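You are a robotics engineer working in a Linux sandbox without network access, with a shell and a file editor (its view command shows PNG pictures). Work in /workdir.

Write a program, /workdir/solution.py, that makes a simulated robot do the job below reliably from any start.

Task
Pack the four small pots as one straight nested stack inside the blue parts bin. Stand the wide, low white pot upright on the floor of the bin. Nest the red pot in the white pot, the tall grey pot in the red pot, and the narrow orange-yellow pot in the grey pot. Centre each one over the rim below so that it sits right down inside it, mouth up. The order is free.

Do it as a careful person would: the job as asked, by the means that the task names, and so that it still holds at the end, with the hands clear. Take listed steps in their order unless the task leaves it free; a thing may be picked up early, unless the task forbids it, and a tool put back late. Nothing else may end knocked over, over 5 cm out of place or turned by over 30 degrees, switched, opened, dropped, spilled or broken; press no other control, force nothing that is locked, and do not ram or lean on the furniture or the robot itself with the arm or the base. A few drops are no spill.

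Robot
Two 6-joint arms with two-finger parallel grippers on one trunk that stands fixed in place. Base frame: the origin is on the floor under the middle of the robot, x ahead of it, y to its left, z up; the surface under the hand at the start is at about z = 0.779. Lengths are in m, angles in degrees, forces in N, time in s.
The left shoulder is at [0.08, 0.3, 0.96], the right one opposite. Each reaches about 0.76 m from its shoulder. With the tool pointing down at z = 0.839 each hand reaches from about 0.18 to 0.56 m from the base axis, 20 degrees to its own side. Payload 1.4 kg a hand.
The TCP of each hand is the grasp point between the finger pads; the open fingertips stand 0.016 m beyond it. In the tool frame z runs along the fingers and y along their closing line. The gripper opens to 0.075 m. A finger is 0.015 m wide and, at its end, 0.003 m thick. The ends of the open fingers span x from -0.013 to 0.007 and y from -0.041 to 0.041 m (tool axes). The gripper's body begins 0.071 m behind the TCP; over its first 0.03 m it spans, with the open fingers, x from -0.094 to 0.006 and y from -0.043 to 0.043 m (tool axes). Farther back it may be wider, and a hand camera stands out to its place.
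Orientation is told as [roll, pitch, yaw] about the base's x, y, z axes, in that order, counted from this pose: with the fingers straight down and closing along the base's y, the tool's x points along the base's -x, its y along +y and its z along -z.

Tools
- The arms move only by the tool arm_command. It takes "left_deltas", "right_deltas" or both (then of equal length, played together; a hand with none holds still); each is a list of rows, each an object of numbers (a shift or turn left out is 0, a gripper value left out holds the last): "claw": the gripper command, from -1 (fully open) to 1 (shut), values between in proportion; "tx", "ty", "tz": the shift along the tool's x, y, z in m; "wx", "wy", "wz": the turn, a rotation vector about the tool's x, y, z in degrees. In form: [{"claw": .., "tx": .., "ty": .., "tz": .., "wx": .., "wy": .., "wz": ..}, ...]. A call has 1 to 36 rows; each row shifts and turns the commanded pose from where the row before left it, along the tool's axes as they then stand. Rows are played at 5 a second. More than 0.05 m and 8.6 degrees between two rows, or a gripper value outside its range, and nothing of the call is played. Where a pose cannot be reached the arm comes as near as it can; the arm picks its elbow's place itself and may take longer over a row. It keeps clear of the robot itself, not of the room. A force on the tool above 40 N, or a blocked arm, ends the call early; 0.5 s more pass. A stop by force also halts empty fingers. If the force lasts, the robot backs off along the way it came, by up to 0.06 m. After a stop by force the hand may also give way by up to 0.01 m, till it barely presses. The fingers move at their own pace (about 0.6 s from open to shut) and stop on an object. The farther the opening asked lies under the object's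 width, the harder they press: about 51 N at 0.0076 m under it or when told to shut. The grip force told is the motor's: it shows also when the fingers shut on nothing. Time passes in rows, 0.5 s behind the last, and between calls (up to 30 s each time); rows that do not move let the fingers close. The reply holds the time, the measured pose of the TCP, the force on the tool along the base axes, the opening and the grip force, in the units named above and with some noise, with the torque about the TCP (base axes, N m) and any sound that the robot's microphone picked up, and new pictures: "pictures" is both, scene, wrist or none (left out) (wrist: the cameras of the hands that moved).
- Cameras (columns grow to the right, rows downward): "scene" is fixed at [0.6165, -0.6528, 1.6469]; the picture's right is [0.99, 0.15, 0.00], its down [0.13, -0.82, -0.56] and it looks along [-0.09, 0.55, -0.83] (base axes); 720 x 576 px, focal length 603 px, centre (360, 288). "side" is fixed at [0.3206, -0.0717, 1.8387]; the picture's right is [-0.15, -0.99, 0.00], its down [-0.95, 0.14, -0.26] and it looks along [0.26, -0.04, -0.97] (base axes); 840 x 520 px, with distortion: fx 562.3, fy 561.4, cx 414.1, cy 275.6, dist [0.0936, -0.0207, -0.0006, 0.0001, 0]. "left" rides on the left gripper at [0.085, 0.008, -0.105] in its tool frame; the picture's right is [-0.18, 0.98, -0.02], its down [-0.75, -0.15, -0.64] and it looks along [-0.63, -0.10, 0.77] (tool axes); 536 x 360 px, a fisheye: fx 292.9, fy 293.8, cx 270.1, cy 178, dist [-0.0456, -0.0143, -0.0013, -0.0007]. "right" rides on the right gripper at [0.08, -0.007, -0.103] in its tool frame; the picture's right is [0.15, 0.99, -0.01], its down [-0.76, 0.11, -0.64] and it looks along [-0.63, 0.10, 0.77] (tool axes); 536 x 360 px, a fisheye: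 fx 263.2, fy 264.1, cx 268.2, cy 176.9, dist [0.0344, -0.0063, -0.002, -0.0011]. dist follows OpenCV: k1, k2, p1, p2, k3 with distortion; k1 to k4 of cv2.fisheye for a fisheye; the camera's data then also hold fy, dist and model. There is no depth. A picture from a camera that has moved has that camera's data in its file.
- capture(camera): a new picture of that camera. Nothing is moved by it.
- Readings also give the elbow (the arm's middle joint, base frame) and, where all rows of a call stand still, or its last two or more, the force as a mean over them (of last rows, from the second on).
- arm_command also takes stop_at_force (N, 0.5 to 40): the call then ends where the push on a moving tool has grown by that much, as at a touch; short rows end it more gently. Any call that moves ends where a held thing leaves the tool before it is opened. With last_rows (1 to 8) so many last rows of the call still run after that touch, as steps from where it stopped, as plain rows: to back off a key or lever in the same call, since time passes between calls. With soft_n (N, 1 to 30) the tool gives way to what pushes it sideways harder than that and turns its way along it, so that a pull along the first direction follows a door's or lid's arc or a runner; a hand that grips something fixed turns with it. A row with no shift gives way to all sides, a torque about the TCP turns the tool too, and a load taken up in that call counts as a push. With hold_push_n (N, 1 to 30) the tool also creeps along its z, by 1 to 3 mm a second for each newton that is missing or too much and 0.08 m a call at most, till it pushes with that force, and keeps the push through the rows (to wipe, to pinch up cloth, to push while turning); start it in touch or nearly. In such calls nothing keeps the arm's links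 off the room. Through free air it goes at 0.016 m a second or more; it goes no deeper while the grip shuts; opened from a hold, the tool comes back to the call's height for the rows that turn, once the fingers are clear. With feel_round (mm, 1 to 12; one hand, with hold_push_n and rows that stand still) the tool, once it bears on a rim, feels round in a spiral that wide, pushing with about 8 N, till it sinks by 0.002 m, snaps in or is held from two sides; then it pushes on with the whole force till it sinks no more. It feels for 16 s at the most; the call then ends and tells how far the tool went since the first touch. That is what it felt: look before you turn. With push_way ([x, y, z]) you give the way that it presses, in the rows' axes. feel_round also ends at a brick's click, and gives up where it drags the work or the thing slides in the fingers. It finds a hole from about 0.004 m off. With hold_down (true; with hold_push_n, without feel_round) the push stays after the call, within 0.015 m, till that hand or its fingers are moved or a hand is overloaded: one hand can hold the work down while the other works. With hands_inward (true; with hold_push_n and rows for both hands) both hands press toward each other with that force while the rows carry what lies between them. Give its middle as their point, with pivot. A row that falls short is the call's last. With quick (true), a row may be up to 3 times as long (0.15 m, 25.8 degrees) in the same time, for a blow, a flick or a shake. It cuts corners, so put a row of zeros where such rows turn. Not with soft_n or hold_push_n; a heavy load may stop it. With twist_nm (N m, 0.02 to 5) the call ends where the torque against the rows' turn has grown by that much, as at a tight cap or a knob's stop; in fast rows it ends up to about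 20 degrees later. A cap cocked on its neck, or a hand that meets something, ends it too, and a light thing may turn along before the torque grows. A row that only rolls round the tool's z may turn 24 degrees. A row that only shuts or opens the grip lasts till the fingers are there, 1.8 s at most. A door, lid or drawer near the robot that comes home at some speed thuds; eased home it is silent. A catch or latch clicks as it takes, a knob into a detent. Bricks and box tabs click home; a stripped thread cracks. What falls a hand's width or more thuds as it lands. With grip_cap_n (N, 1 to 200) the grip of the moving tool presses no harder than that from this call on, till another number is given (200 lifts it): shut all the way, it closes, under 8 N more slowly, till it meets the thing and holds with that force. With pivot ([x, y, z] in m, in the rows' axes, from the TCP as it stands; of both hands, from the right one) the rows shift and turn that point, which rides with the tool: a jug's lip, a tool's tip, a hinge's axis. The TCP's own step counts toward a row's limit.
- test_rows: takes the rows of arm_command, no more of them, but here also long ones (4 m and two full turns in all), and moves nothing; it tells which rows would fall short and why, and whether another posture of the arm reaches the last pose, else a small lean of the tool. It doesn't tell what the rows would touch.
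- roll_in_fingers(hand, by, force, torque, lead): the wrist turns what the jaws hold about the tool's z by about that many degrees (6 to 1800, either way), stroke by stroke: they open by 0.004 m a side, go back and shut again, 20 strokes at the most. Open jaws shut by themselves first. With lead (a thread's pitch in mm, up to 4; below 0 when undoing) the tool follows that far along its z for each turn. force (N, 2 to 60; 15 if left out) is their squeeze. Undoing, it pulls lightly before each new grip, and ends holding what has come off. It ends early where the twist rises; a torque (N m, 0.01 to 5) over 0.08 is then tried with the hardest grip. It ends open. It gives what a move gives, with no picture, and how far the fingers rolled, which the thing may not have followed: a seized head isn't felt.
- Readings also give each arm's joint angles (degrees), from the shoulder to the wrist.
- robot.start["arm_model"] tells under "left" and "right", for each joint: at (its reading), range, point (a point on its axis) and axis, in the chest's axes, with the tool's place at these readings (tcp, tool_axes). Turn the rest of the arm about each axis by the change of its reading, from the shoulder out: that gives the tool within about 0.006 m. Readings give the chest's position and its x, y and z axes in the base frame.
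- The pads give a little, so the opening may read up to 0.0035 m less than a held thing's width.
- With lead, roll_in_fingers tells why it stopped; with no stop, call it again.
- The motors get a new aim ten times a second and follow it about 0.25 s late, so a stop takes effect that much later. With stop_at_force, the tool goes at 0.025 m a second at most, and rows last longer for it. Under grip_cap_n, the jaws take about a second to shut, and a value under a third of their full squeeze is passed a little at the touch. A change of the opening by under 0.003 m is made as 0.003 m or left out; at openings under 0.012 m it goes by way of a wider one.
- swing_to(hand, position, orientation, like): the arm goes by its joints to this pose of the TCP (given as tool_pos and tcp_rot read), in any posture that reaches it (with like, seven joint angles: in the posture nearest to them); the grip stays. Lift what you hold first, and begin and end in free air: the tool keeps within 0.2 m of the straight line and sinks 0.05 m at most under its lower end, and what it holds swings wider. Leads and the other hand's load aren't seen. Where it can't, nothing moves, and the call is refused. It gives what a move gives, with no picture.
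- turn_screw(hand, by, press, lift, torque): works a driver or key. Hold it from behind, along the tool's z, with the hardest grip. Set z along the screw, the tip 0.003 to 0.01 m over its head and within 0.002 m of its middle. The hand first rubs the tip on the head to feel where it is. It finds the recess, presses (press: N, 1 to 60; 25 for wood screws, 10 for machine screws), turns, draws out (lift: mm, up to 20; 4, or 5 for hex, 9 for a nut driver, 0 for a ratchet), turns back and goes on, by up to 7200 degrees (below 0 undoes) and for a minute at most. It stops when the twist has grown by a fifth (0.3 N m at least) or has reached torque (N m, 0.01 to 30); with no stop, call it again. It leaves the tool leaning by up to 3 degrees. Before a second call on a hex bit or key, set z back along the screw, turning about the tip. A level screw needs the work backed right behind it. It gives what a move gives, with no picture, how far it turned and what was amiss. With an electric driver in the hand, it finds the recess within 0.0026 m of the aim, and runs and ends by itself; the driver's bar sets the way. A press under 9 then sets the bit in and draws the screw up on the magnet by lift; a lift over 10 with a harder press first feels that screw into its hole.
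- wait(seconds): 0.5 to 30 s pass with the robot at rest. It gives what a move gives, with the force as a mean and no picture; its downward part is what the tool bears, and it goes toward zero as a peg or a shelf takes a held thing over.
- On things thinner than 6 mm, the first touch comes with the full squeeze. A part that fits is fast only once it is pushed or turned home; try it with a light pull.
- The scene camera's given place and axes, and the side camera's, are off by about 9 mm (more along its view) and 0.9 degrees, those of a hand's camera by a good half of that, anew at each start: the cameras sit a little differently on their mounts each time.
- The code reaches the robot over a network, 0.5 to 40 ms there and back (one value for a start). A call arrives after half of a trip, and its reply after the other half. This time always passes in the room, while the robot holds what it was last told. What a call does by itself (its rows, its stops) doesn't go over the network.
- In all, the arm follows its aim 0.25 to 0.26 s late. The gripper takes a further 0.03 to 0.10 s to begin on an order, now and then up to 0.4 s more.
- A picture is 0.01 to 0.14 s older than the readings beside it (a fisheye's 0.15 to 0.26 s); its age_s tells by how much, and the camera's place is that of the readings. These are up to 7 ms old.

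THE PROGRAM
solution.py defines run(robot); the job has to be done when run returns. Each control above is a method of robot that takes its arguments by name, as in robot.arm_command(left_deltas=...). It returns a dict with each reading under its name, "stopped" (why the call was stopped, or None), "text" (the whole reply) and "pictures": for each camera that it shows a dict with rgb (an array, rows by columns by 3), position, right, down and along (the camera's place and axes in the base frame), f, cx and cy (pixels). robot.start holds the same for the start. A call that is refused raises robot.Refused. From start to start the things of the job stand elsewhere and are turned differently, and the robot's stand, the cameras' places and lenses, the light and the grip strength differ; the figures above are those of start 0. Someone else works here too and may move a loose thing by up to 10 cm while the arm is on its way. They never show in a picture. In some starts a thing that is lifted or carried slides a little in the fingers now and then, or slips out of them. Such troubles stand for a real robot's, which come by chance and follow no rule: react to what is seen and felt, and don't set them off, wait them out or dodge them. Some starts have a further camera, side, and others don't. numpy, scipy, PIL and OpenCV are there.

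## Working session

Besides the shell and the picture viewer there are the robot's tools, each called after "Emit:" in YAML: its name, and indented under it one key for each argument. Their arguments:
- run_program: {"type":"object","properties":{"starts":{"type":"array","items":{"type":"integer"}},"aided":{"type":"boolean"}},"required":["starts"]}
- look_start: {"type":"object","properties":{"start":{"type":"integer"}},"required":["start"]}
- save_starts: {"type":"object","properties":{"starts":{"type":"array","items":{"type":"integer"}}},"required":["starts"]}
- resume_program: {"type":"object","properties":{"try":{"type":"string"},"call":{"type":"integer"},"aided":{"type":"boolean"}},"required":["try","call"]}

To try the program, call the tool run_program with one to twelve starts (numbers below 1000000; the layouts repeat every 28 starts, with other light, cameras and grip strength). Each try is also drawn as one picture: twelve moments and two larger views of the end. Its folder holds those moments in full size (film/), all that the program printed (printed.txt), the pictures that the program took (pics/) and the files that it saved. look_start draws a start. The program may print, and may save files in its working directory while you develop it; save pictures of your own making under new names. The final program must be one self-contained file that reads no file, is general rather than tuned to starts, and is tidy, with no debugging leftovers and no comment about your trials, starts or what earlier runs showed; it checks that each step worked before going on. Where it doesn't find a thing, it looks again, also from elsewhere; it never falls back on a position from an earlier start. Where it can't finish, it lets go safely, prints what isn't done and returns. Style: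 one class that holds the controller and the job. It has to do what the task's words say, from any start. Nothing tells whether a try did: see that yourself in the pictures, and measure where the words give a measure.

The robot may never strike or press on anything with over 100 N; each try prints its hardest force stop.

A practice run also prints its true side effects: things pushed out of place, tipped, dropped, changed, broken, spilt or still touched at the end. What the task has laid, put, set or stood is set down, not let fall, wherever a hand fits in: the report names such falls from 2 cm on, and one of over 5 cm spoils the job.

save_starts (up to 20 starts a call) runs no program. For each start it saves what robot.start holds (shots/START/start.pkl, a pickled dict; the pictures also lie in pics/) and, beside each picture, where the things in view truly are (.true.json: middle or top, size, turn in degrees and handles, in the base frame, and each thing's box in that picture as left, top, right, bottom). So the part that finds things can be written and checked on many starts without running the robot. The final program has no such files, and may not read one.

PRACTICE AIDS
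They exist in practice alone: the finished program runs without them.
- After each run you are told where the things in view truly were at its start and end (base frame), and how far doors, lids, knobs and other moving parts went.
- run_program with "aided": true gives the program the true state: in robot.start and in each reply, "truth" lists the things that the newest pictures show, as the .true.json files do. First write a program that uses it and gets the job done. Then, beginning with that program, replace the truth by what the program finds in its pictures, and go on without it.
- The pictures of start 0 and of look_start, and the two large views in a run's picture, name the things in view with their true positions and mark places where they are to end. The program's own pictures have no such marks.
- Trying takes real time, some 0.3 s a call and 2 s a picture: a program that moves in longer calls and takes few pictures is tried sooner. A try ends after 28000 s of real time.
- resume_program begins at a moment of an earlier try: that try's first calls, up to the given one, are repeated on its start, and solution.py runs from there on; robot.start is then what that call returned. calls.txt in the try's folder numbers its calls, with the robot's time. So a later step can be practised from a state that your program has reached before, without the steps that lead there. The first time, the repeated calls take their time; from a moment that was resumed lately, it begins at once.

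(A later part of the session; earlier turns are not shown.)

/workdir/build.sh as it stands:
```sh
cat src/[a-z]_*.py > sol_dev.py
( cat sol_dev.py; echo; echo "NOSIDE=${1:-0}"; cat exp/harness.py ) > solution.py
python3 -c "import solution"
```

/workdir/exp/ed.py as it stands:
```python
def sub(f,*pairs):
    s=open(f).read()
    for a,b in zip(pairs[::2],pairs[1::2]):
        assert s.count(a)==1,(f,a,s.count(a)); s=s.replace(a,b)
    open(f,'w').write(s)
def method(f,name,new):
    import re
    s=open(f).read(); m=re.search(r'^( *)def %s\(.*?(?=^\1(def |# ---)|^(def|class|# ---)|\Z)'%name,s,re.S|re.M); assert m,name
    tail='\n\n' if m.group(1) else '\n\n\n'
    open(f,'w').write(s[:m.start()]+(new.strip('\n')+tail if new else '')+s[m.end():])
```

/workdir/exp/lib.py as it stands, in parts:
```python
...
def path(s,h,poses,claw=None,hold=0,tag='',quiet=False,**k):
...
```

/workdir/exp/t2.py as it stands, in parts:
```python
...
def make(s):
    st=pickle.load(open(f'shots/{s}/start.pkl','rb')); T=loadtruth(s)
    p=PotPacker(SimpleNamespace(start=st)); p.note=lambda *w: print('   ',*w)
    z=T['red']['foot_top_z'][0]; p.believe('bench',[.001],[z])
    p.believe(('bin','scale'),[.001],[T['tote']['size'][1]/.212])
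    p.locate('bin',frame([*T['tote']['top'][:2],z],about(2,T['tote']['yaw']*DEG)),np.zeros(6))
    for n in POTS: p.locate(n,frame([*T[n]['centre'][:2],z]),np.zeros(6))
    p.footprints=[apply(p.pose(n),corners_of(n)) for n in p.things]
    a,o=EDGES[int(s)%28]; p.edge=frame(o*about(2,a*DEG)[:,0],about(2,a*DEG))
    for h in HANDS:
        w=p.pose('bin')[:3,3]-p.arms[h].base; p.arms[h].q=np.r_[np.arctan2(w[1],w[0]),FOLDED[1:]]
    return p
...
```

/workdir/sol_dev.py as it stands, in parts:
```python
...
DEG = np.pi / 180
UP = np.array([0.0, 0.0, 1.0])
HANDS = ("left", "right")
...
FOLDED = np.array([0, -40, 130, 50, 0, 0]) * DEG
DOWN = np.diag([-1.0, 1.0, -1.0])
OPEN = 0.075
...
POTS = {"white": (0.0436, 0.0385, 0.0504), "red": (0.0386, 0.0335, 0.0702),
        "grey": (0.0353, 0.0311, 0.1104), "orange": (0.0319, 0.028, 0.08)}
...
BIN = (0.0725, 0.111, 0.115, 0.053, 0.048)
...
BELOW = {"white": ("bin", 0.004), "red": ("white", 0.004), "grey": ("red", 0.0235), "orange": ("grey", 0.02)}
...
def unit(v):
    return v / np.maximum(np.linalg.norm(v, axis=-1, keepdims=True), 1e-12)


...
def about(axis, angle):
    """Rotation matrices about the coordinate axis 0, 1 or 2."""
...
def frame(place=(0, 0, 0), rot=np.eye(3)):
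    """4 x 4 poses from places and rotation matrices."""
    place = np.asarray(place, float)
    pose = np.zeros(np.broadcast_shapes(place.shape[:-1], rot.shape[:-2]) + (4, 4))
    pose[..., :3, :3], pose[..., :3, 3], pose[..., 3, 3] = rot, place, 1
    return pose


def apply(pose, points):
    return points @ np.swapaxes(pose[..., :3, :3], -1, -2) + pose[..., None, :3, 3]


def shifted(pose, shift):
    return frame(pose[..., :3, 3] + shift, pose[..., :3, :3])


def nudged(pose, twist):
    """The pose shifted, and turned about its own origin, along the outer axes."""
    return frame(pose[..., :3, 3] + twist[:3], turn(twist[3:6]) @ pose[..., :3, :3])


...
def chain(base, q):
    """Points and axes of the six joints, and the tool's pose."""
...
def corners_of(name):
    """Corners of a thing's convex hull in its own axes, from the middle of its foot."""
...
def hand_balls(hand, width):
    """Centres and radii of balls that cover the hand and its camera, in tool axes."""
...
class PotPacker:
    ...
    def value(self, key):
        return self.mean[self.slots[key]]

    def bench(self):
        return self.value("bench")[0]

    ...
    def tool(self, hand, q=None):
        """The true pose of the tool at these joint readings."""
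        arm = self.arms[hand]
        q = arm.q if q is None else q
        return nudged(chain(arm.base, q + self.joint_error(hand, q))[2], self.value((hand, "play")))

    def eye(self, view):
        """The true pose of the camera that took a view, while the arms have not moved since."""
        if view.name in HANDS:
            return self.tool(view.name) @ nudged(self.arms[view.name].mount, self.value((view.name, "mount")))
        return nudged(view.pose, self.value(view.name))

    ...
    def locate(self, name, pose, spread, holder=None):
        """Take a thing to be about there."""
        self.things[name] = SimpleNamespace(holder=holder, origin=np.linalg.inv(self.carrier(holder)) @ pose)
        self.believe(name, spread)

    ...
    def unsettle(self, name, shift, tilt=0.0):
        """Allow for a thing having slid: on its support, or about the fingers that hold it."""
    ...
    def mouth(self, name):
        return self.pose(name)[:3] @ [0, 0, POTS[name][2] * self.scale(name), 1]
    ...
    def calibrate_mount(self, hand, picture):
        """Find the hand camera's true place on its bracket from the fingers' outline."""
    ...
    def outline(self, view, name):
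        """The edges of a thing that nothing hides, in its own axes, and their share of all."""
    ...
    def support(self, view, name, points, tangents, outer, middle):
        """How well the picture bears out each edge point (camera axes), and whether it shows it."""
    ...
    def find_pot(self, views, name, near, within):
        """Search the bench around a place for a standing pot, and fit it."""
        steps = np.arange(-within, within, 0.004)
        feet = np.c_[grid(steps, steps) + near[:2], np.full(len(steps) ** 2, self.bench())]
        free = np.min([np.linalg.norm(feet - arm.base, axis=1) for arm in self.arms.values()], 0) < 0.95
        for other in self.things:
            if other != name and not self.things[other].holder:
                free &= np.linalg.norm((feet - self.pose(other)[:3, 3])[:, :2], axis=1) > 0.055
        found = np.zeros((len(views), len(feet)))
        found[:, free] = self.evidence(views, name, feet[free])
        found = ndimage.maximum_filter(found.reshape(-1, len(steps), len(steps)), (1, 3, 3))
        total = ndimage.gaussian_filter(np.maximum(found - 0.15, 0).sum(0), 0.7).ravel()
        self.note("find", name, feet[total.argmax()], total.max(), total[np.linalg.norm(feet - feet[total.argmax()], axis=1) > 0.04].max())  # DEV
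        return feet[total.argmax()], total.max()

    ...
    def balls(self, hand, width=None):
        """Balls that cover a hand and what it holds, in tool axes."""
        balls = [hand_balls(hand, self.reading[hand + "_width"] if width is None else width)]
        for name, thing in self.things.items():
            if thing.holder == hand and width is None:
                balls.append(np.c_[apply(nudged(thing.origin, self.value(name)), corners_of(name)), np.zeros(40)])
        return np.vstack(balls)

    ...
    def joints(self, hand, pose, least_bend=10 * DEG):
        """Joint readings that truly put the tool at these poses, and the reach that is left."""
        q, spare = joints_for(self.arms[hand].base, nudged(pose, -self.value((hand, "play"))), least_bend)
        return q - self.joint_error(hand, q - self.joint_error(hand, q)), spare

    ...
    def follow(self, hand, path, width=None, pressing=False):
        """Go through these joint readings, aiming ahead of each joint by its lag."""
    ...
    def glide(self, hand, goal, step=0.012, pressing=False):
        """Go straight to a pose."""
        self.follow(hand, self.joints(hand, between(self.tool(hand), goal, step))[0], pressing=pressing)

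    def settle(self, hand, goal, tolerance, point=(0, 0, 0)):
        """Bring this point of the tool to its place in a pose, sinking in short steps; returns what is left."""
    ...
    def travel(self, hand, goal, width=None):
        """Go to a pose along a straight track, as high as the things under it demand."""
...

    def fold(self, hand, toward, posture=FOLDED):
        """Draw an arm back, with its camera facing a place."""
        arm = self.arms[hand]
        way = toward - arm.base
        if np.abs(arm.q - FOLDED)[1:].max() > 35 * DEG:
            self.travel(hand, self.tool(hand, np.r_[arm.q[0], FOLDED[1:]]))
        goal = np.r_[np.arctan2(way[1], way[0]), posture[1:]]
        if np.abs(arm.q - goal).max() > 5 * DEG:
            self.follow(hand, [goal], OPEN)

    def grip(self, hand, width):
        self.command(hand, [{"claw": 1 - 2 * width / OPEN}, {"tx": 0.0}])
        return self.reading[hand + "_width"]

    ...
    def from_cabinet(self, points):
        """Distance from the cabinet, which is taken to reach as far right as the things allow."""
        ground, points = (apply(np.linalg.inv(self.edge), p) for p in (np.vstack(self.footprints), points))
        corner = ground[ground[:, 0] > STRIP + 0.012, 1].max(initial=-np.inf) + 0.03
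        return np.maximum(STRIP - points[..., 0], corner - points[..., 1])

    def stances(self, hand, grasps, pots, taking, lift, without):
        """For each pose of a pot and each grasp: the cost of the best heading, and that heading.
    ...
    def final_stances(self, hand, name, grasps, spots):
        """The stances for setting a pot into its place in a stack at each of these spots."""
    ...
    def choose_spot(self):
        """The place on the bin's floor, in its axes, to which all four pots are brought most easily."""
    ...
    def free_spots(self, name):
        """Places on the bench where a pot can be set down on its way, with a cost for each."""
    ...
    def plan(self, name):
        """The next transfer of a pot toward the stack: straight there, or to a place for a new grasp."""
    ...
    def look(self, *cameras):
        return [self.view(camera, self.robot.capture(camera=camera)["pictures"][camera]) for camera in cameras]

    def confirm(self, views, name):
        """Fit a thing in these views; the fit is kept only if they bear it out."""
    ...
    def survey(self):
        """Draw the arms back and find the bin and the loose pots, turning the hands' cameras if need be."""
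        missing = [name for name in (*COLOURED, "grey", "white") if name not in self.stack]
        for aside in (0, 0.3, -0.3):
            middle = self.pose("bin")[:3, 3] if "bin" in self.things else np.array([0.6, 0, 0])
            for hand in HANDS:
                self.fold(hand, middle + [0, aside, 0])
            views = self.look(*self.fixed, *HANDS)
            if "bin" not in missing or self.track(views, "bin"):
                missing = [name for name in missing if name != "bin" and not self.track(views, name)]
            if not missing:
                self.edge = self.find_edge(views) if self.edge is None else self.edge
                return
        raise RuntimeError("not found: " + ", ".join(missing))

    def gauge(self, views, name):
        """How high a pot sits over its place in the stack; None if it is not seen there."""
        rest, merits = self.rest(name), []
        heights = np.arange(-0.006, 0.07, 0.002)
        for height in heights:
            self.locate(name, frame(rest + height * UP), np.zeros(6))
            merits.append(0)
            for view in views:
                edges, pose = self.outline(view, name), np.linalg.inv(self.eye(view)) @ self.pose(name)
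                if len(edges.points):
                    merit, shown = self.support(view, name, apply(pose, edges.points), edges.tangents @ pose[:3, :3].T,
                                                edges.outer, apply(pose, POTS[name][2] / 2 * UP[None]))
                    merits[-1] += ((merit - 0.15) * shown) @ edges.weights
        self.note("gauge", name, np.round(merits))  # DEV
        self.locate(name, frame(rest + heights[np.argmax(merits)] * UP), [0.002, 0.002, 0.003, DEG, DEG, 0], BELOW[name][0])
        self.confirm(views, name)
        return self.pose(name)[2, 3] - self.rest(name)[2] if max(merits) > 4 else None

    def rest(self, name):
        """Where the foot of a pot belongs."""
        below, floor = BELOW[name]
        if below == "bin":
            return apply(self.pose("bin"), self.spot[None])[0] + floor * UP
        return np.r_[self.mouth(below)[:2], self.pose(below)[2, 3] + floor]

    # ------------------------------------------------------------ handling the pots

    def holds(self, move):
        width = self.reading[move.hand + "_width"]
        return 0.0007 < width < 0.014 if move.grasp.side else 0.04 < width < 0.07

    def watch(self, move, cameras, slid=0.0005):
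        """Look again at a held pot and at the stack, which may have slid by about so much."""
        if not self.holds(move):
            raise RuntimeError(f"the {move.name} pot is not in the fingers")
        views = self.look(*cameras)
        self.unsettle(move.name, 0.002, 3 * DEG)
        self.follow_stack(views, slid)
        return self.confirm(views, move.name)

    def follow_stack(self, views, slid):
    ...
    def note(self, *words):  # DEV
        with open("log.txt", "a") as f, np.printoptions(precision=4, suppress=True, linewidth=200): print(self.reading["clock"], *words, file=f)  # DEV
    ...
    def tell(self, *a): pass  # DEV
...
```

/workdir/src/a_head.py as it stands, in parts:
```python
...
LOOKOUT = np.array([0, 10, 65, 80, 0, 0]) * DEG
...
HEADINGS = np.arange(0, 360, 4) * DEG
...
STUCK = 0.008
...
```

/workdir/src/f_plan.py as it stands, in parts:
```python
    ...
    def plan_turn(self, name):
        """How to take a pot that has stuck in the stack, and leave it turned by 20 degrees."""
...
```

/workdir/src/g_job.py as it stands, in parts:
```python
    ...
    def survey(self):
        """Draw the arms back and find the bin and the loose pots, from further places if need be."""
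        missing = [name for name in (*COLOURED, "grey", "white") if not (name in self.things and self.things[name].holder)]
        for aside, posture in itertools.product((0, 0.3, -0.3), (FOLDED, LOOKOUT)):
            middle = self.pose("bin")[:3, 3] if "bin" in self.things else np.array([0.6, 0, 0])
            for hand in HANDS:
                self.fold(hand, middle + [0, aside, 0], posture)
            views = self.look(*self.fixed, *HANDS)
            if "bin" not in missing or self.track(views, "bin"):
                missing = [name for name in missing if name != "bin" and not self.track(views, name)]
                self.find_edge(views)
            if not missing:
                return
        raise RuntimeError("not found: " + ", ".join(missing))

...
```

```bash
cd /workdir && export OMP_NUM_THREADS=1 && grep -h -A14 "watch" runs/011_start*/log.txt | grep "chk" | awk '{s=""; for(i=4;i<=NF && $i!="err";i++) s=s substr($i,3,1); n=gsub(/\+/,"+",s); x=gsub(/X/,"X",s); ok=(n>=1 && n>=x)?"ok":(x?"FALSE":"none"); c[$3" "ok]++} END{for(k in c) print k,c[k]}' | sort
cat > /tmp/e.py <<'E'
import sys; sys.path[:0]=['exp']
from ed import *
A,C,D,M,P,G=['src/%s.py'%n for n in 'a_head c_core d_see e_move f_plan g_job'.split()]
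s=open(G).read(); s=s[:s.index('    def gauge(')]
s+='''    def gauge(self, views, name):
        """How high the top pot sits over its place in the stack; None if it is not seen there."""
        rest, below = self.rest(name), BELOW[name][0]
        heights = np.arange(-0.006, POTS[below][2], 0.002)
        merits = np.zeros(len(heights))
        for (k, height), view in itertools.product(enumerate(heights), views):
            self.locate(name, frame(rest + height * UP), np.zeros(6))
            edges, pose = self.outline(view, name), np.linalg.inv(self.eye(view)) @ self.pose(name)
            if len(edges.points):
                merit, shown = self.support(view, name, apply(pose, edges.points), edges.tangents @ pose[:3, :3].T,
                                            edges.outer, apply(pose, POTS[name][2] / 2 * UP[None]))
                merits[k] += ((merit - 0.15) * shown) @ edges.weights
        self.note("gauge", name, np.round(merits).astype(int))  # DEV
        height = heights[merits.argmax()]
        loose = 0.2 if name == "red" and height < STUCK else 1
        self.locate(name, frame(rest + loose * height * UP), [0.002, 0.002, *loose * np.array([0.003, DEG, DEG]), 0], below)
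        seen = self.confirm(views, name) or merits.max() > 20
        return self.pose(name)[2, 3] - self.rest(name)[2] if seen else None

    def inspect(self):
        """Look at the stack from close by, and gauge the pot on top."""
        name = self.stack.pop()
        top = self.rest(name)
        hand = min(HANDS, key=lambda side: np.linalg.norm(top - self.arms[side].base))
        other = HANDS[hand == "left"]
        way = unit((top - self.arms[hand].base) * [1, 1, 0])
        goal = frame(np.r_[(top - 0.06 * way)[:2], self.bench() + 0.2],
                     about(2, np.arctan2(way[1], way[0])) @ about(1, -10 * DEG) @ DOWN)
        try:
            self.fold(other, top)
            self.travel(hand, self.tool(hand, self.joints(hand, goal, 40 * DEG)[0]), OPEN)
            views = self.look(*self.fixed, hand, other)
            self.follow_stack(views, 0.004)
        finally:
            self.stack.append(name)
        if name == "white":
            return 0.0 if self.confirm(views, name) else None
        return self.gauge(views, name)

    def follow_stack(self, views, slid):
        """Fit the bin and the top of the stack in it, which may have slid by about so much."""
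        self.unsettle("bin", slid)
        seen = self.confirm(views, "bin")
        if self.stack:
            self.unsettle("white", slid)
            seen |= self.confirm(views, self.stack[-1])
        return seen

    def rest(self, name):
        """Where the foot of a pot belongs."""
        below, floor = BELOW[name]
        if below == "bin":
            return apply(self.pose("bin"), self.spot[None])[0] + floor * UP
        return np.r_[self.mouth(below)[:2], self.pose(below)[2, 3] + floor]

    def stack_up(self, name):
        """Take a pot to be in its place, until a look at the stack says otherwise."""
        self.locate(name, frame(self.rest(name)), [0.005, 0.005, 0, 0, 0, 0], BELOW[name][0])
        self.stack.append(name)

    # ------------------------------------------------------------ handling the pots

    def holds(self, move):
        width = self.reading[move.hand + "_width"]
        return 0.0007 < width < 0.014 if move.grasp.side else 0.04 < width < 2 * POTS[move.name][0] + 0.0025

    def watch(self, move, cameras, slid=0.0005):
        """Look again at a held pot and at the stack."""
        if not self.holds(move):
            raise RuntimeError(f"the {move.name} pot is not in the fingers")
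        views = self.look(*cameras)
        if not self.follow_stack(views, slid) and move.final and not self.follow_stack(views, 0.008):
            raise RuntimeError("the bin is no longer where it was")
        for shift, tilt in ((0.002, 3 * DEG), (0.006, 10 * DEG)):
            self.unsettle(move.name, shift, tilt)
            if self.confirm(views, move.name):
                return
        if move.final:
            raise RuntimeError(f"the {move.name} pot has slid in the fingers")

    def approach(self, move):
        """Bring the open fingers round a pot, steering by the hand's camera."""
        name, hand = move.name, move.hand
        planned = self.pose(name)[:3, 3]

        def over(height):
            return self.pose(name) @ frame(height * UP, about(2, move.take)) @ move.grasp.take

        self.travel(hand, over(0.05), move.grasp.wide)
        for height, cameras in ((0.026, (hand, *self.fixed)), (0, (hand,))):
            views = self.look(*cameras)
            if self.things[name].holder:
                seen = self.follow_stack(views, 0.002)
            else:
                self.unsettle(name, 0.006)
                seen = self.confirm(views, name)
            if not seen or np.linalg.norm(self.pose(name)[:3, 3] - planned) > 0.025:
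                raise RuntimeError(f"the {name} pot is no longer where it was")
            if not height:
                self.settle(hand, over(0.026), [0.002, 0.002, 0.004])
            miss = self.settle(hand, over(height), 0.002 if self.things[name].holder else 0.003)
        if np.linalg.norm(miss) > 0.009:
            raise RuntimeError(f"the fingers did not get round the {name} pot")

    def pick(self, move):
        """Take a pot and lift it a little."""
        name, hand, grasp = move.name, move.hand, move.grasp
        self.approach(move)
        width = self.grip(hand, 0)
        # Only a narrow band of a stuck pot is bare: the width tells if the fingers are over or under it.
        for _ in range(4 if self.things[name].holder else 0):
            self.tell(move, "band")  # DEV
            if self.holds(move):
                break
            self.grip(hand, grasp.wide)
            self.settle(hand, shifted(self.tool(hand), (0.003 if width > 0.04 else -0.003) * UP), 0.0015)
            width = self.grip(hand, 0)
        if not self.holds(move):
            raise RuntimeError(f"the fingers missed the {name} pot")
        held, tipped = np.linalg.inv(grasp.leave), grasp.take is not grasp.leave
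        if not tipped:
            met = np.linalg.inv(self.tool(hand)) @ self.pose(name) @ frame(rot=about(2, move.take))
            held = shifted(met, [0, held[1, 3] - met[1, 3], 0])
        self.locate(name, self.tool(hand) @ held, np.zeros(6), hand)
        self.unsettle(name, 0.008 if tipped else 0.002, 4 * DEG)
        self.settle(hand, shifted(self.tool(hand), 0.018 * UP), 0.008)
        self.watch(move, (hand, *self.fixed))
        self.tell(move, "lifted")  # DEV
        grasp.leave = np.linalg.inv(self.pose(name)) @ self.tool(hand)

    def lead(self, move, foot):
        """The tool's pose that holds the pot upright with its foot there, and the foot in tool axes."""
        held = nudged(self.things[move.name].origin, self.value(move.name))
        return frame(foot, about(2, move.leave)) @ np.linalg.inv(held), held[:3, 3]

    def bring(self, move, foot, tolerance):
        goal, point = self.lead(move, foot)
        return self.settle(move.hand, goal, tolerance, point)

    def stand(self, move):
        """Set the held pot on the bench or on the floor of the bin."""
        def foot():
            return self.rest(move.name) if move.final else np.r_[move.spot[:2], self.bench()]

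        heights = (BIN[2] + 0.015, 0.03) if move.final else (0.025,)
        self.travel(move.hand, self.lead(move, foot() + heights[0] * UP)[0])
        for height in heights:
            self.bring(move, foot() + height * UP, 0.006)
            self.watch(move, (move.hand, *self.fixed))
            self.bring(move, foot() + height * UP, 0.005)
        miss = self.bring(move, foot(), [0.006, 0.006, 0.003])
        self.tell(move, "down")  # DEV
        if miss[2] < -0.012:
            raise RuntimeError(f"the {move.name} pot does not come down")

    def enter(self, move):
        """Centre the held pot over the rim below and dip it in, trying a little aside if it lands on the rim."""
        name, hand, below = move.name, move.hand, BELOW[move.name][0]
        cameras = (hand, *self.fixed, HANDS[hand == "left"])
        self.travel(hand, self.lead(move, np.r_[self.mouth(below)[:2], self.bench() + BIN[2] + 0.04])[0])
        self.watch(move, cameras, 0.002)
        for attempt in range(8):
            aside = 0.0005 * attempt * about(2, 2.4 * attempt)[:, 0]
            self.bring(move, self.mouth(below) + 0.009 * UP, 0.003)
            for _ in range(3):
                self.watch(move, cameras)
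                off = np.linalg.norm((self.pose(name)[:3, 3] - self.mouth(below) - aside)[:2])
                self.bring(move, self.mouth(below) + aside + 0.005 * UP, [0.001, 0.001, 0.003])
                if off < 0.003:
                    break
            self.tell(move, "hover")  # DEV
            self.glide(hand, self.lead(move, self.mouth(below) + aside - 0.018 * UP)[0], 0.004)
            self.watch(move, cameras, 0.002)
            self.tell(move, "entered")  # DEV
            if self.pose(name)[2, 3] < self.mouth(below)[2] - 0.009:
                return
        raise RuntimeError(f"the {name} pot does not enter the {below} pot")

    def lower(self, move):
        """Let the held pot down inside the one below, as far as the fingers can follow."""
        end = self.rest(move.name)
        if not move.grasp.side:
            fingers = hand_balls(move.hand, OPEN)[:36]
            lowest = (apply(self.lead(move, end)[0], fingers[:, :3])[:, 2] - fingers[:, 3]).min()
            end[2] += self.mouth(BELOW[move.name][0])[2] + 0.002 - lowest
        miss = self.bring(move, end, [0.004, 0.004, 0.0025])
        self.tell(move, "down")  # DEV
        if miss[2] < -0.015:
            raise RuntimeError(f"the {move.name} pot does not come down")

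    def release(self, move):
        """Open the fingers and draw them up out of the pot."""
        foot = np.r_[self.pose(move.name)[:2, 3], self.bench()]
        self.grip(move.hand, move.grasp.free)
        if move.final:
            self.stack_up(move.name)
        else:
            self.locate(move.name, frame(foot), [0.004, 0.004, 0, 0, 0, 0])
        self.settle(move.hand, shifted(self.tool(move.hand), 0.03 * UP), 0.008)

    def transfer(self, move):
        """Carry out a planned move from the grasp to the release."""
        self.move, stuck = move, self.things[move.name].holder
        self.pick(move)
        if stuck:
            self.bring(move, self.pose(move.name)[:3, 3], 0.004)
        elif move.final:
            costs = self.final_stances(move.hand, move.name, [move.grasp], self.rest(move.name)[None])
            move.leave = HEADINGS[costs.argmin()]
        if not (move.final and self.stack):
            self.stand(move)
        else:
            if not stuck:
                self.enter(move)
            self.lower(move)
        self.release(move)
        self.move = None

    def break_off(self):
        """End a move that has failed: set down what is still held, and take the fingers clear."""
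        move = self.move
        name, hand = move.name, move.hand
        self.snags.append(self.tool(hand, self.arms[hand].goal))
        carried = name in self.things and self.things[name].holder == hand
        if carried and self.holds(move):
            spots, costs = self.free_spots(name)
            costs = costs[:, None] + self.stances(hand, [(move.grasp.leave, move.grasp.free)], frame(spots), 0.025, [])[:, 0]
            spot, heading = np.unravel_index(costs.argmin(), costs.shape)
            move.final, move.spot, move.leave = False, spots[spot], HEADINGS[heading]
            self.stand(move)
            self.release(move)
        else:
            lost_nearby = carried and np.linalg.norm((self.tool(hand)[:3, 3] - self.rest(name))[:2]) < 0.08
            if lost_nearby or not carried and self.things.get(name) and self.things[name].holder and name not in self.stack:
                self.stack_up(name)
            elif carried:
                del self.things[name]
            self.grip(hand, move.grasp.free if carried else move.grasp.wide)
            self.settle(hand, shifted(self.tool(hand), 0.05 * UP), 0.015)
        self.move = None

    # ------------------------------------------------------------ the job

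    def step(self):
        """Check the stack and make the next move; True when the job is done."""
        while self.stack:
            height = self.inspect()
            self.tell(SimpleNamespace(name=self.stack[-1], hand="left"), f"RESULT {height}")  # DEV
            if height is None:
                del self.things[self.stack.pop()]
            elif height < STUCK:
                break
            else:
                self.retire()
                self.transfer(self.plan_turn(self.stack.pop()))
                return False
        if len(self.stack) == len(POTS):
            return True
        name = list(POTS)[len(self.stack)]
        missing = self.survey()
        if name in missing and "bin" not in missing:
            self.stack_up(name)
        if name in missing or "bin" in missing:
            raise RuntimeError("not found: " + ", ".join(missing))
        if not self.stack:
            self.spot = self.choose_spot()
        self.transfer(self.plan(name))
        return False

    def retire(self):
        for hand in HANDS:
            self.fold(hand, self.pose("bin")[:3, 3] if "bin" in self.things else self.arms[hand].base + [1, 0, 0])

    def attempt(self, action):
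        """Carry out an action; a setback is printed and gives None."""
        try:
            return action()
        except (RuntimeError, self.robot.Refused) as setback:
            print(f"Setback: {setback}")
            self.note("SETBACK", setback)  # DEV
            return None

    def run(self):
        for hand in HANDS:
            self.calibrate_mount(hand, self.robot.start["pictures"][hand])
        for hand in HANDS:
            self.glide(hand, shifted(self.tool(hand), 0.09 * UP), 0.03)
            self.follow(hand, [FOLDED])
        done = False
        for _ in range(20):
            done = self.attempt(self.step)
            for _ in range(3):
                if self.move:
                    self.attempt(self.break_off)
            if done or self.move:
                break
        if self.move:
            self.attempt(lambda: self.release(self.move))
        self.attempt(self.retire)
        print("The four pots are nested in the bin." if done else f"Not done")
'''
open(G,'w').write(s)
sub(G,'''            if not missing:
                return
        raise RuntimeError("not found: " + ", ".join(missing))
''','''            if not missing:
                break
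        return missing
''','''"""Draw the arms back and find the bin and the loose pots, from further places if need be."""''','''"""Draw the arms back and look for the bin and the loose pots; returns those not seen from anywhere."""''',
'if not (name in self.things and self.things[name].holder)]','if name not in self.stack]')
method(M,'fold','''
    def fold(self, hand, toward, posture=FOLDED):
        """Draw an arm back or raise it, with its camera facing a place."""
        arm = self.arms[hand]
        way = toward - arm.base
        goal = np.r_[np.arctan2(way[1], way[0]), posture[1:]]
        if self.edge is None or self.from_cabinet(self.tool(hand, goal), self.balls(hand)) < 0.05:
            goal[1:] = FOLDED[1:]
        if min(np.abs(arm.q - known)[1:].max() for known in (FOLDED, LOOKOUT)) > 10 * DEG:
            self.travel(hand, self.tool(hand, np.r_[arm.q[0], FOLDED[1:]]))
        if np.abs(arm.q - goal).max() > 5 * DEG:
            self.follow(hand, [goal], OPEN)
''')
sub(D,'''            if other != name and not self.things[other].holder:
''','''            if other not in (name, "bin"):
''')
sub('exp/t2.py',"p.footprints=[apply(p.pose(n),corners_of(n)) for n in p.things]\n","pass\n","about(2,a*DEG))\n","about(2,a*DEG)); p.ground=np.vstack([apply(np.linalg.inv(p.edge)@p.pose(n),corners_of(n)) for n in p.things])\n")
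E
python3 /tmp/e.py; sh build.sh; python3 - <<'E'
from sol_dev import *
print(chain(np.array([.06,.3,.96]),LOOKOUT)[2].round(3))
E
(python3 exp/t2.py $(seq 0 13) > o1 2>&1 & python3 exp/t2.py $(seq 14 27) > o2 2>&1; wait); cat o1 o2 | awk '/^start/{printf "\n%s: ",$2} /plan/{r=($4=="final")?"":"RELAY "; for(i=1;i<=NF;i++){if($i=="tilt")t=$(i+1); if($i=="total")T=$(i+1)}; printf "%s %s %st%s T%s | ",$2,substr($3,1,1),r,t,T} /FAIL|Error/{printf "%s",$0} /s$/{printf "%s",$1}'
```

```text
bin ok 208
grey FALSE 1
grey ok 112
orange ok 39
red none 2
red ok 120
white ok 94
[[-0.906  0.     0.423  0.409]
 [ 0.     1.     0.     0.3  ]
 [-0.423  0.    -0.906  1.105]
 [ 0.     0.     0.     1.   ]]

0: white r t37 T1.0 | red r t48 T1.3 | grey r t57 T2.6 | orange r t73 T8.7 | 18s
1: white r t37 T3.2 | red r t37 T1.6 | grey r t65 T3.2 | orange l t73 T5.0 | 19s
2: white l t23 T0.4 | red l t30 T0.7 | grey l t57 T2.0 | orange l t48 T1.1 | 21s
3: white l t31 T1.0 | red l t43 T1.1 | grey l t69 T3.6 | orange l t43 T1.0 | 31s
4: white l t37 T5.2 | red r t37 T1.5 | grey r t69 T3.7 | orange l t73 T11.6 | 16s
5: white l t31 T1.7 | red l t43 T1.9 | grey r t65 T3.3 | orange l t53 T2.0 | 12s
6: white l t23 T0.5 | red l t48 T2.7 | grey l t53 T1.7 | orange l t37 T0.6 | 19s
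7: white l t31 T1.0 | red l t37 T0.9 | grey l t37 T0.7 | orange l t30 T0.4 | 23s
8: white r t31 T0.6 | red r t48 T1.4 | grey l t69 T4.8 | orange r t53 T1.9 | 28s
9: white r t31 T1.9 | red r t30 T0.6 | grey r t43 T1.2 | orange r t57 T6.2 | 17s
10: white l t23 T1.2 | red l t37 T1.2 | grey r RELAY t57 T7.0 | grey l t30 T0.6 | orange l t48 T1.6 | 24s
11: white l t37 T1.0 | red r t43 T1.3 | grey r t57 T2.0 | orange l t57 T1.9 | 16s
12: white r t37 T1.6 | red r t30 T0.5 | grey r t37 T0.8 | orange r t65 T2.8 | 14s
13: white r RELAY t53 T7.3 | white r t23 T1.6 | red r t30 T0.8 | grey r t61 T2.3 | orange l t69 T4.2 | 24s
14: white l t67tip T12.2 | red r t37 T0.7 | grey r t43 T0.9 | orange r t57 T3.3 | 16s
15: white l t48 T43.8 | red r RELAY t37 T23.2 | red l t48 T18.5 | grey r t69 T4.2 | orange l t61 T2.5 | 10s
16: white l RELAY t48 T7.9 | white r t31 T2.6 | red r t37 T0.9 | grey r t48 T1.2 | orange l t76 T24.4 | 20s
17: white r t37 T0.9 | red r t22 T0.3 | grey r t30 T0.4 | orange r t48 T3.7 | 29s
18: white r t37 T3.0 | red r t30 T0.8 | grey r t43 T1.0 | orange r t53 T1.5 | 18s
19: white l t31 T2.3 | red r t37 T0.7 | grey r t61 T2.9 | orange r t73 T5.6 | 18s
20: white l t53 T44.1 | red r RELAY t37 T65.2 | red l t61 T60.5 | grey r RELAY t48 T8.8 | grey l t69 T3.4 | orange l t69 T3.9 | 10s
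21: white l t37 T2.9 | red r t57 T2.2 | grey r t69 T3.4 | orange l t69 T4.5 | 20s
22: white l t23 T0.6 | red l t30 T0.5 | grey l t48 T1.4 | orange l t48 T1.6 | 19s
23: white r t31 T0.7 | red r t22 T0.3 | grey r t37 T0.6 | orange r t48 T1.3 | 27s
24: white l t37 T1.0 | red r t43 T0.9 | grey r t69 T3.6 | orange l t73 T18.1 | 14s
25: white l t23 T1.0 | red l t30 T0.7 | grey l t48 T1.4 | orange l t37 T0.6 | 24s
26: white l RELAY t37 T6.4 | white r t31 T1.7 | red r t37 T1.2 | grey r t65 T3.2 | orange l t73 T28.5 | 29s
27: white l t43 T1.3 | red r t48 T1.5 | grey r t69 T3.7 | orange l t73 T5.4 | 13s
```

Emit:
run_program:
  starts: [2,4,9,13,14,15,16,17,19,20,21,22]
  aided: true

```text
start 2: the program ran to its end; ended at 254 s after 205 calls; force stops 0; side effects: none; picture: runs/012_start2/film.png
truly, at the start (base frame, m): oil pot middle [0.351, 0.554, 0.81], turned 125.0 degrees; tote top [0.446, 0.354, 0.789], turned 53.0 degrees; spare pot middle [0.602, 0.231, 0.82], turned -1.0 degrees; brush jar middle [0.705, 0.502, 0.84], turned 87.0 degrees; resin pot middle [0.511, 0.694, 0.825], turned 93.0 degrees; parts bin middle [0.446, 0.354, 0.844], turned 53.0 degrees
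truly, at the end (base frame, m): oil pot middle [0.453, 0.341, 0.814], turned 111.0 degrees; spare pot middle [0.453, 0.341, 0.828], turned 0.0 degrees; brush jar middle [0.454, 0.342, 0.871], turned 89.0 degrees; resin pot middle [0.454, 0.342, 0.876], turned 54.0 degrees; parts bin middle [0.446, 0.354, 0.844], turned 53.0 degrees
The four pots are nested in the bin.

start 4: the program ran to its end; ended at 884 s after 894 calls; force stops 0; side effects: none; picture: runs/012_start4/film.png
truly, at the start (base frame, m): oil pot middle [0.626, 0.318, 0.81], turned -144.0 degrees; tote top [0.589, -0.043, 0.788], turned 136.0 degrees; spare pot middle [0.618, -0.325, 0.82], turned -18.0 degrees; brush jar middle [0.777, -0.242, 0.839], turned -95.0 degrees; resin pot middle [0.818, 0.212, 0.824], turned -155.0 degrees; parts bin middle [0.589, -0.043, 0.844], turned 136.0 degrees
truly, at the end (base frame, m): oil pot middle [0.606, -0.055, 0.814], turned -179.0 degrees; spare pot middle [0.606, -0.055, 0.827], turned 34.0 degrees; brush jar middle [0.607, -0.054, 0.869], turned -52.0 degrees; resin pot middle [0.607, -0.054, 0.875], turned -160.0 degrees; parts bin middle [0.589, -0.043, 0.844], turned 136.0 degrees
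Setback: not found: orange
Setback: not found: orange
Setback: not found: orange
Setback: not found: orange
Setback: not found: orange
Setback: not found: orange
Setback: not found: orange
Setback: not found: orange
Setback: not found: orange
Setback: not found: orange
Setback: not found: orange
Setback: not found: orange
Setback: not found: orange
Setback: not found: orange
Not done

start 9: the program ran to its end; ended at 304 s after 262 calls; force stops 0; side effects: none; picture: runs/012_start9/film.png
truly, at the start (base frame, m): oil pot middle [0.662, -0.308, 0.814], turned 138.0 degrees; tote top [0.502, -0.436, 0.793], turned 102.0 degrees; spare pot middle [0.308, -0.716, 0.824], turned 123.0 degrees; brush jar middle [0.474, -0.754, 0.844], turned 123.0 degrees; resin pot middle [0.699, -0.537, 0.829], turned 150.0 degrees; parts bin middle [0.502, -0.436, 0.849], turned 102.0 degrees
truly, at the end (base frame, m): oil pot middle [0.531, -0.432, 0.818], turned 104.0 degrees; tote top [0.502, -0.436, 0.793], turned 102.0 degrees; spare pot middle [0.531, -0.432, 0.832], turned 158.0 degrees; brush jar middle [0.532, -0.433, 0.874], turned 171.0 degrees; resin pot middle [0.533, -0.433, 0.879], turned -153.0 degrees; parts bin middle [0.502, -0.436, 0.849], turned 102.0 degrees
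Setback: the red pot is no longer where it was
The four pots are nested in the bin.

start 13: the program ran to its end; ended at 288 s after 222 calls; force stops 0; side effects: none; picture: runs/012_start13/film.png
truly, at the start (base frame, m): oil pot middle [0.574, 0.157, 0.799], turned -84.0 degrees; tote top [0.591, -0.108, 0.777], turned 60.0 degrees; spare pot middle [0.549, -0.427, 0.809], turned -24.0 degrees; brush jar middle [0.742, -0.389, 0.828], turned 71.0 degrees; resin pot middle [0.757, 0.069, 0.813], turned 11.0 degrees; parts bin middle [0.591, -0.108, 0.831], turned 60.0 degrees
truly, at the end (base frame, m): oil pot middle [0.59, -0.105, 0.802], turned -111.0 degrees; spare pot middle [0.59, -0.105, 0.816], turned 31.0 degrees; brush jar middle [0.589, -0.103, 0.859], turned 104.0 degrees; resin pot middle [0.589, -0.103, 0.864], turned -4.0 degrees; parts bin middle [0.591, -0.108, 0.831], turned 60.0 degrees
The four pots are nested in the bin.

start 14: the program ran to its end; ended at 529 s after 344 calls; force stops 0; side effects: none; picture: runs/012_start14/film.png
truly, at the start (base frame, m): oil pot middle [0.793, 0.059, 0.796], turned 107.0 degrees; tote top [0.586, -0.007, 0.774], turned -103.0 degrees; spare pot middle [0.457, -0.269, 0.806], turned 31.0 degrees; brush jar middle [0.54, -0.358, 0.826], turned -11.0 degrees; resin pot middle [0.712, -0.146, 0.811], turned 101.0 degrees; parts bin middle [0.586, -0.007, 0.829], turned -103.0 degrees
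truly, at the end (base frame, m): oil pot middle [0.567, -0.003, 0.8], turned 132.0 degrees; spare pot middle [0.567, -0.003, 0.814], turned 84.0 degrees; brush jar middle [0.568, -0.003, 0.855], turned 36.0 degrees; resin pot middle [0.569, -0.003, 0.861], turned 109.0 degrees; parts bin middle [0.582, -0.011, 0.829], turned -101.0 degrees
Setback: the fingers did not get round the white pot
Setback: the fingers did not get round the white pot
Setback: the fingers did not get round the white pot
Setback: the fingers did not get round the white pot
Setback: the left hand fell short
The four pots are nested in the bin.

start 15: the program ran to its end; ended at 308 s after 256 calls; force stops 0; side effects: none; picture: runs/012_start15/film.png
truly, at the start (base frame, m): oil pot middle [0.506, 0.245, 0.811], turned -137.0 degrees; tote top [0.724, 0.061, 0.79], turned 81.0 degrees; spare pot middle [0.599, -0.136, 0.821], turned 37.0 degrees; brush jar middle [0.773, -0.256, 0.841], turned 112.0 degrees; resin pot middle [0.679, 0.294, 0.826], turned 12.0 degrees; parts bin middle [0.724, 0.061, 0.845], turned 81.0 degrees
truly, at the end (base frame, m): oil pot middle [0.706, 0.053, 0.815], turned -138.0 degrees; spare pot middle [0.707, 0.053, 0.829], turned 51.0 degrees; brush jar middle [0.708, 0.052, 0.872], turned 142.0 degrees; resin pot middle [0.708, 0.052, 0.877], turned -3.0 degrees
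Setback: the grey pot is no longer where it was
The four pots are nested in the bin.

start 16: the program ran to its end; ended at 326 s after 258 calls; force stops 0; side effects: none; picture: runs/012_start16/film.png
truly, at the start (base frame, m): oil pot middle [0.689, 0.126, 0.807], turned 43.0 degrees; tote top [0.622, -0.168, 0.786], turned 59.0 degrees; spare pot middle [0.527, -0.392, 0.817], turned -127.0 degrees; brush jar middle [0.664, -0.335, 0.837], turned 40.0 degrees; resin pot middle [0.808, 0.108, 0.822], turned 50.0 degrees; parts bin middle [0.622, -0.168, 0.838], turned 59.0 degrees
truly, at the end (base frame, m): oil pot middle [0.628, -0.165, 0.811], turned 21.0 degrees; spare pot middle [0.628, -0.165, 0.825], turned -86.0 degrees; brush jar middle [0.626, -0.166, 0.868], turned 57.0 degrees; resin pot middle [0.626, -0.166, 0.873], turned 19.0 degrees; parts bin middle [0.622, -0.168, 0.838], turned 59.0 degrees
Setback: the orange pot is no longer where it was
The four pots are nested in the bin.

start 17: the program ran to its end; ended at 297 s after 209 calls; force stops 0; side effects: none; picture: runs/012_start17/film.png
truly, at the start (base frame, m): oil pot middle [0.572, 0.023, 0.805], turned 13.0 degrees; tote top [0.379, -0.236, 0.784], turned -143.0 degrees; spare pot middle [0.482, -0.477, 0.815], turned -23.0 degrees; brush jar middle [0.572, -0.303, 0.835], turned 171.0 degrees; resin pot middle [0.634, -0.194, 0.82], turned 75.0 degrees; parts bin middle [0.379, -0.236, 0.84], turned -143.0 degrees
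truly, at the end (base frame, m): oil pot middle [0.366, -0.208, 0.809], turned -65.0 degrees; tote top [0.379, -0.236, 0.784], turned -144.0 degrees; spare pot middle [0.366, -0.208, 0.823], turned 10.0 degrees; brush jar middle [0.366, -0.207, 0.866], turned -162.0 degrees; resin pot middle [0.366, -0.207, 0.871], turned 90.0 degrees; parts bin middle [0.379, -0.236, 0.84], turned -144.0 degrees
Setback: the white pot is no longer where it was
The four pots are nested in the bin.

start 19: the program ran to its end; ended at 391 s after 333 calls; force stops 0; side effects: none; picture: runs/012_start19/film.png
truly, at the start (base frame, m): oil pot middle [0.624, 0.271, 0.8], turned 12.0 degrees; tote top [0.535, -0.083, 0.779], turned -8.0 degrees; spare pot middle [0.624, -0.414, 0.81], turned -18.0 degrees; brush jar middle [0.719, -0.122, 0.83], turned 177.0 degrees; resin pot middle [0.734, -0.011, 0.815], turned 25.0 degrees; parts bin middle [0.535, -0.083, 0.835], turned -8.0 degrees
truly, at the end (base frame, m): oil pot middle [0.53, -0.075, 0.804], turned -6.0 degrees; spare pot middle [0.529, -0.075, 0.818], turned 30.0 degrees; brush jar middle [0.531, -0.074, 0.86], turned 161.0 degrees; resin pot middle [0.531, -0.074, 0.865], turned 15.0 degrees; parts bin middle [0.535, -0.083, 0.835], turned -8.0 degrees
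Setback: the fingers missed the orange pot
Setback: not found: orange
Setback: not found: orange
The four pots are nested in the bin.

start 20: the program ran to its end; ended at 120 s after 77 calls; force stops 0; side effects: oil pot tipped; tote was pushed out of place; tote was dropped, not set down; picture: runs/012_start20/film.png
truly, at the start (base frame, m): oil pot middle [0.563, 0.282, 0.81], turned -160.0 degrees; tote top [0.747, 0.054, 0.789], turned 20.0 degrees; spare pot middle [0.612, -0.303, 0.82], turned -126.0 degrees; brush jar middle [0.683, -0.153, 0.84], turned -178.0 degrees; resin pot middle [0.748, 0.259, 0.825], turned 110.0 degrees; parts bin middle [0.747, 0.054, 0.843], turned 20.0 degrees
truly, at the end (base frame, m): oil pot middle [0.569, 0.298, 0.05], turned -76.0 degrees; spare pot middle [0.612, -0.303, 0.82], turned -126.0 degrees; brush jar middle [0.683, -0.153, 0.84], turned -178.0 degrees; resin pot middle [0.759, 0.267, 0.825], turned 110.0 degrees
Setback: the white pot does not come down
Setback: the white pot does not come down
Setback: the white pot does not come down
Setback: the white pot does not come down
Not done

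start 21: the program ran to its end; ended at 245 s after 190 calls; force stops 0; side effects: none; picture: runs/012_start21/film.png
truly, at the start (base frame, m): oil pot middle [0.704, 0.337, 0.805], turned -39.0 degrees; tote top [0.549, -0.007, 0.784], turned -11.0 degrees; spare pot middle [0.75, -0.283, 0.815], turned -135.0 degrees; brush jar middle [0.763, -0.159, 0.835], turned 95.0 degrees; resin pot middle [0.791, 0.198, 0.82], turned 5.0 degrees; parts bin middle [0.549, -0.007, 0.837], turned -11.0 degrees
truly, at the end (base frame, m): oil pot middle [0.551, -0.043, 0.809], turned -94.0 degrees; tote top [0.549, -0.007, 0.784], turned -11.0 degrees; spare pot middle [0.551, -0.043, 0.823], turned -100.0 degrees; brush jar middle [0.552, -0.044, 0.866], turned 95.0 degrees; resin pot middle [0.552, -0.044, 0.871], turned -12.0 degrees; parts bin middle [0.549, -0.007, 0.837], turned -11.0 degrees
The four pots are nested in the bin.

start 22: the program ran to its end; ended at 249 s after 205 calls; force stops 0; side effects: none; picture: runs/012_start22/film.png
truly, at the start (base frame, m): oil pot middle [0.361, 0.737, 0.81], turned 164.0 degrees; tote top [0.49, 0.432, 0.789], turned 39.0 degrees; spare pot middle [0.563, 0.205, 0.82], turned 102.0 degrees; brush jar middle [0.686, 0.448, 0.84], turned 54.0 degrees; resin pot middle [0.566, 0.653, 0.825], turned -60.0 degrees; parts bin middle [0.49, 0.432, 0.844], turned 39.0 degrees
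truly, at the end (base frame, m): oil pot middle [0.499, 0.417, 0.814], turned 117.0 degrees; spare pot middle [0.499, 0.417, 0.828], turned 131.0 degrees; brush jar middle [0.5, 0.418, 0.87], turned 55.0 degrees; resin pot middle [0.5, 0.418, 0.875], turned -51.0 degrees; parts bin middle [0.49, 0.432, 0.844], turned 39.0 degrees
The four pots are nested in the bin.
```

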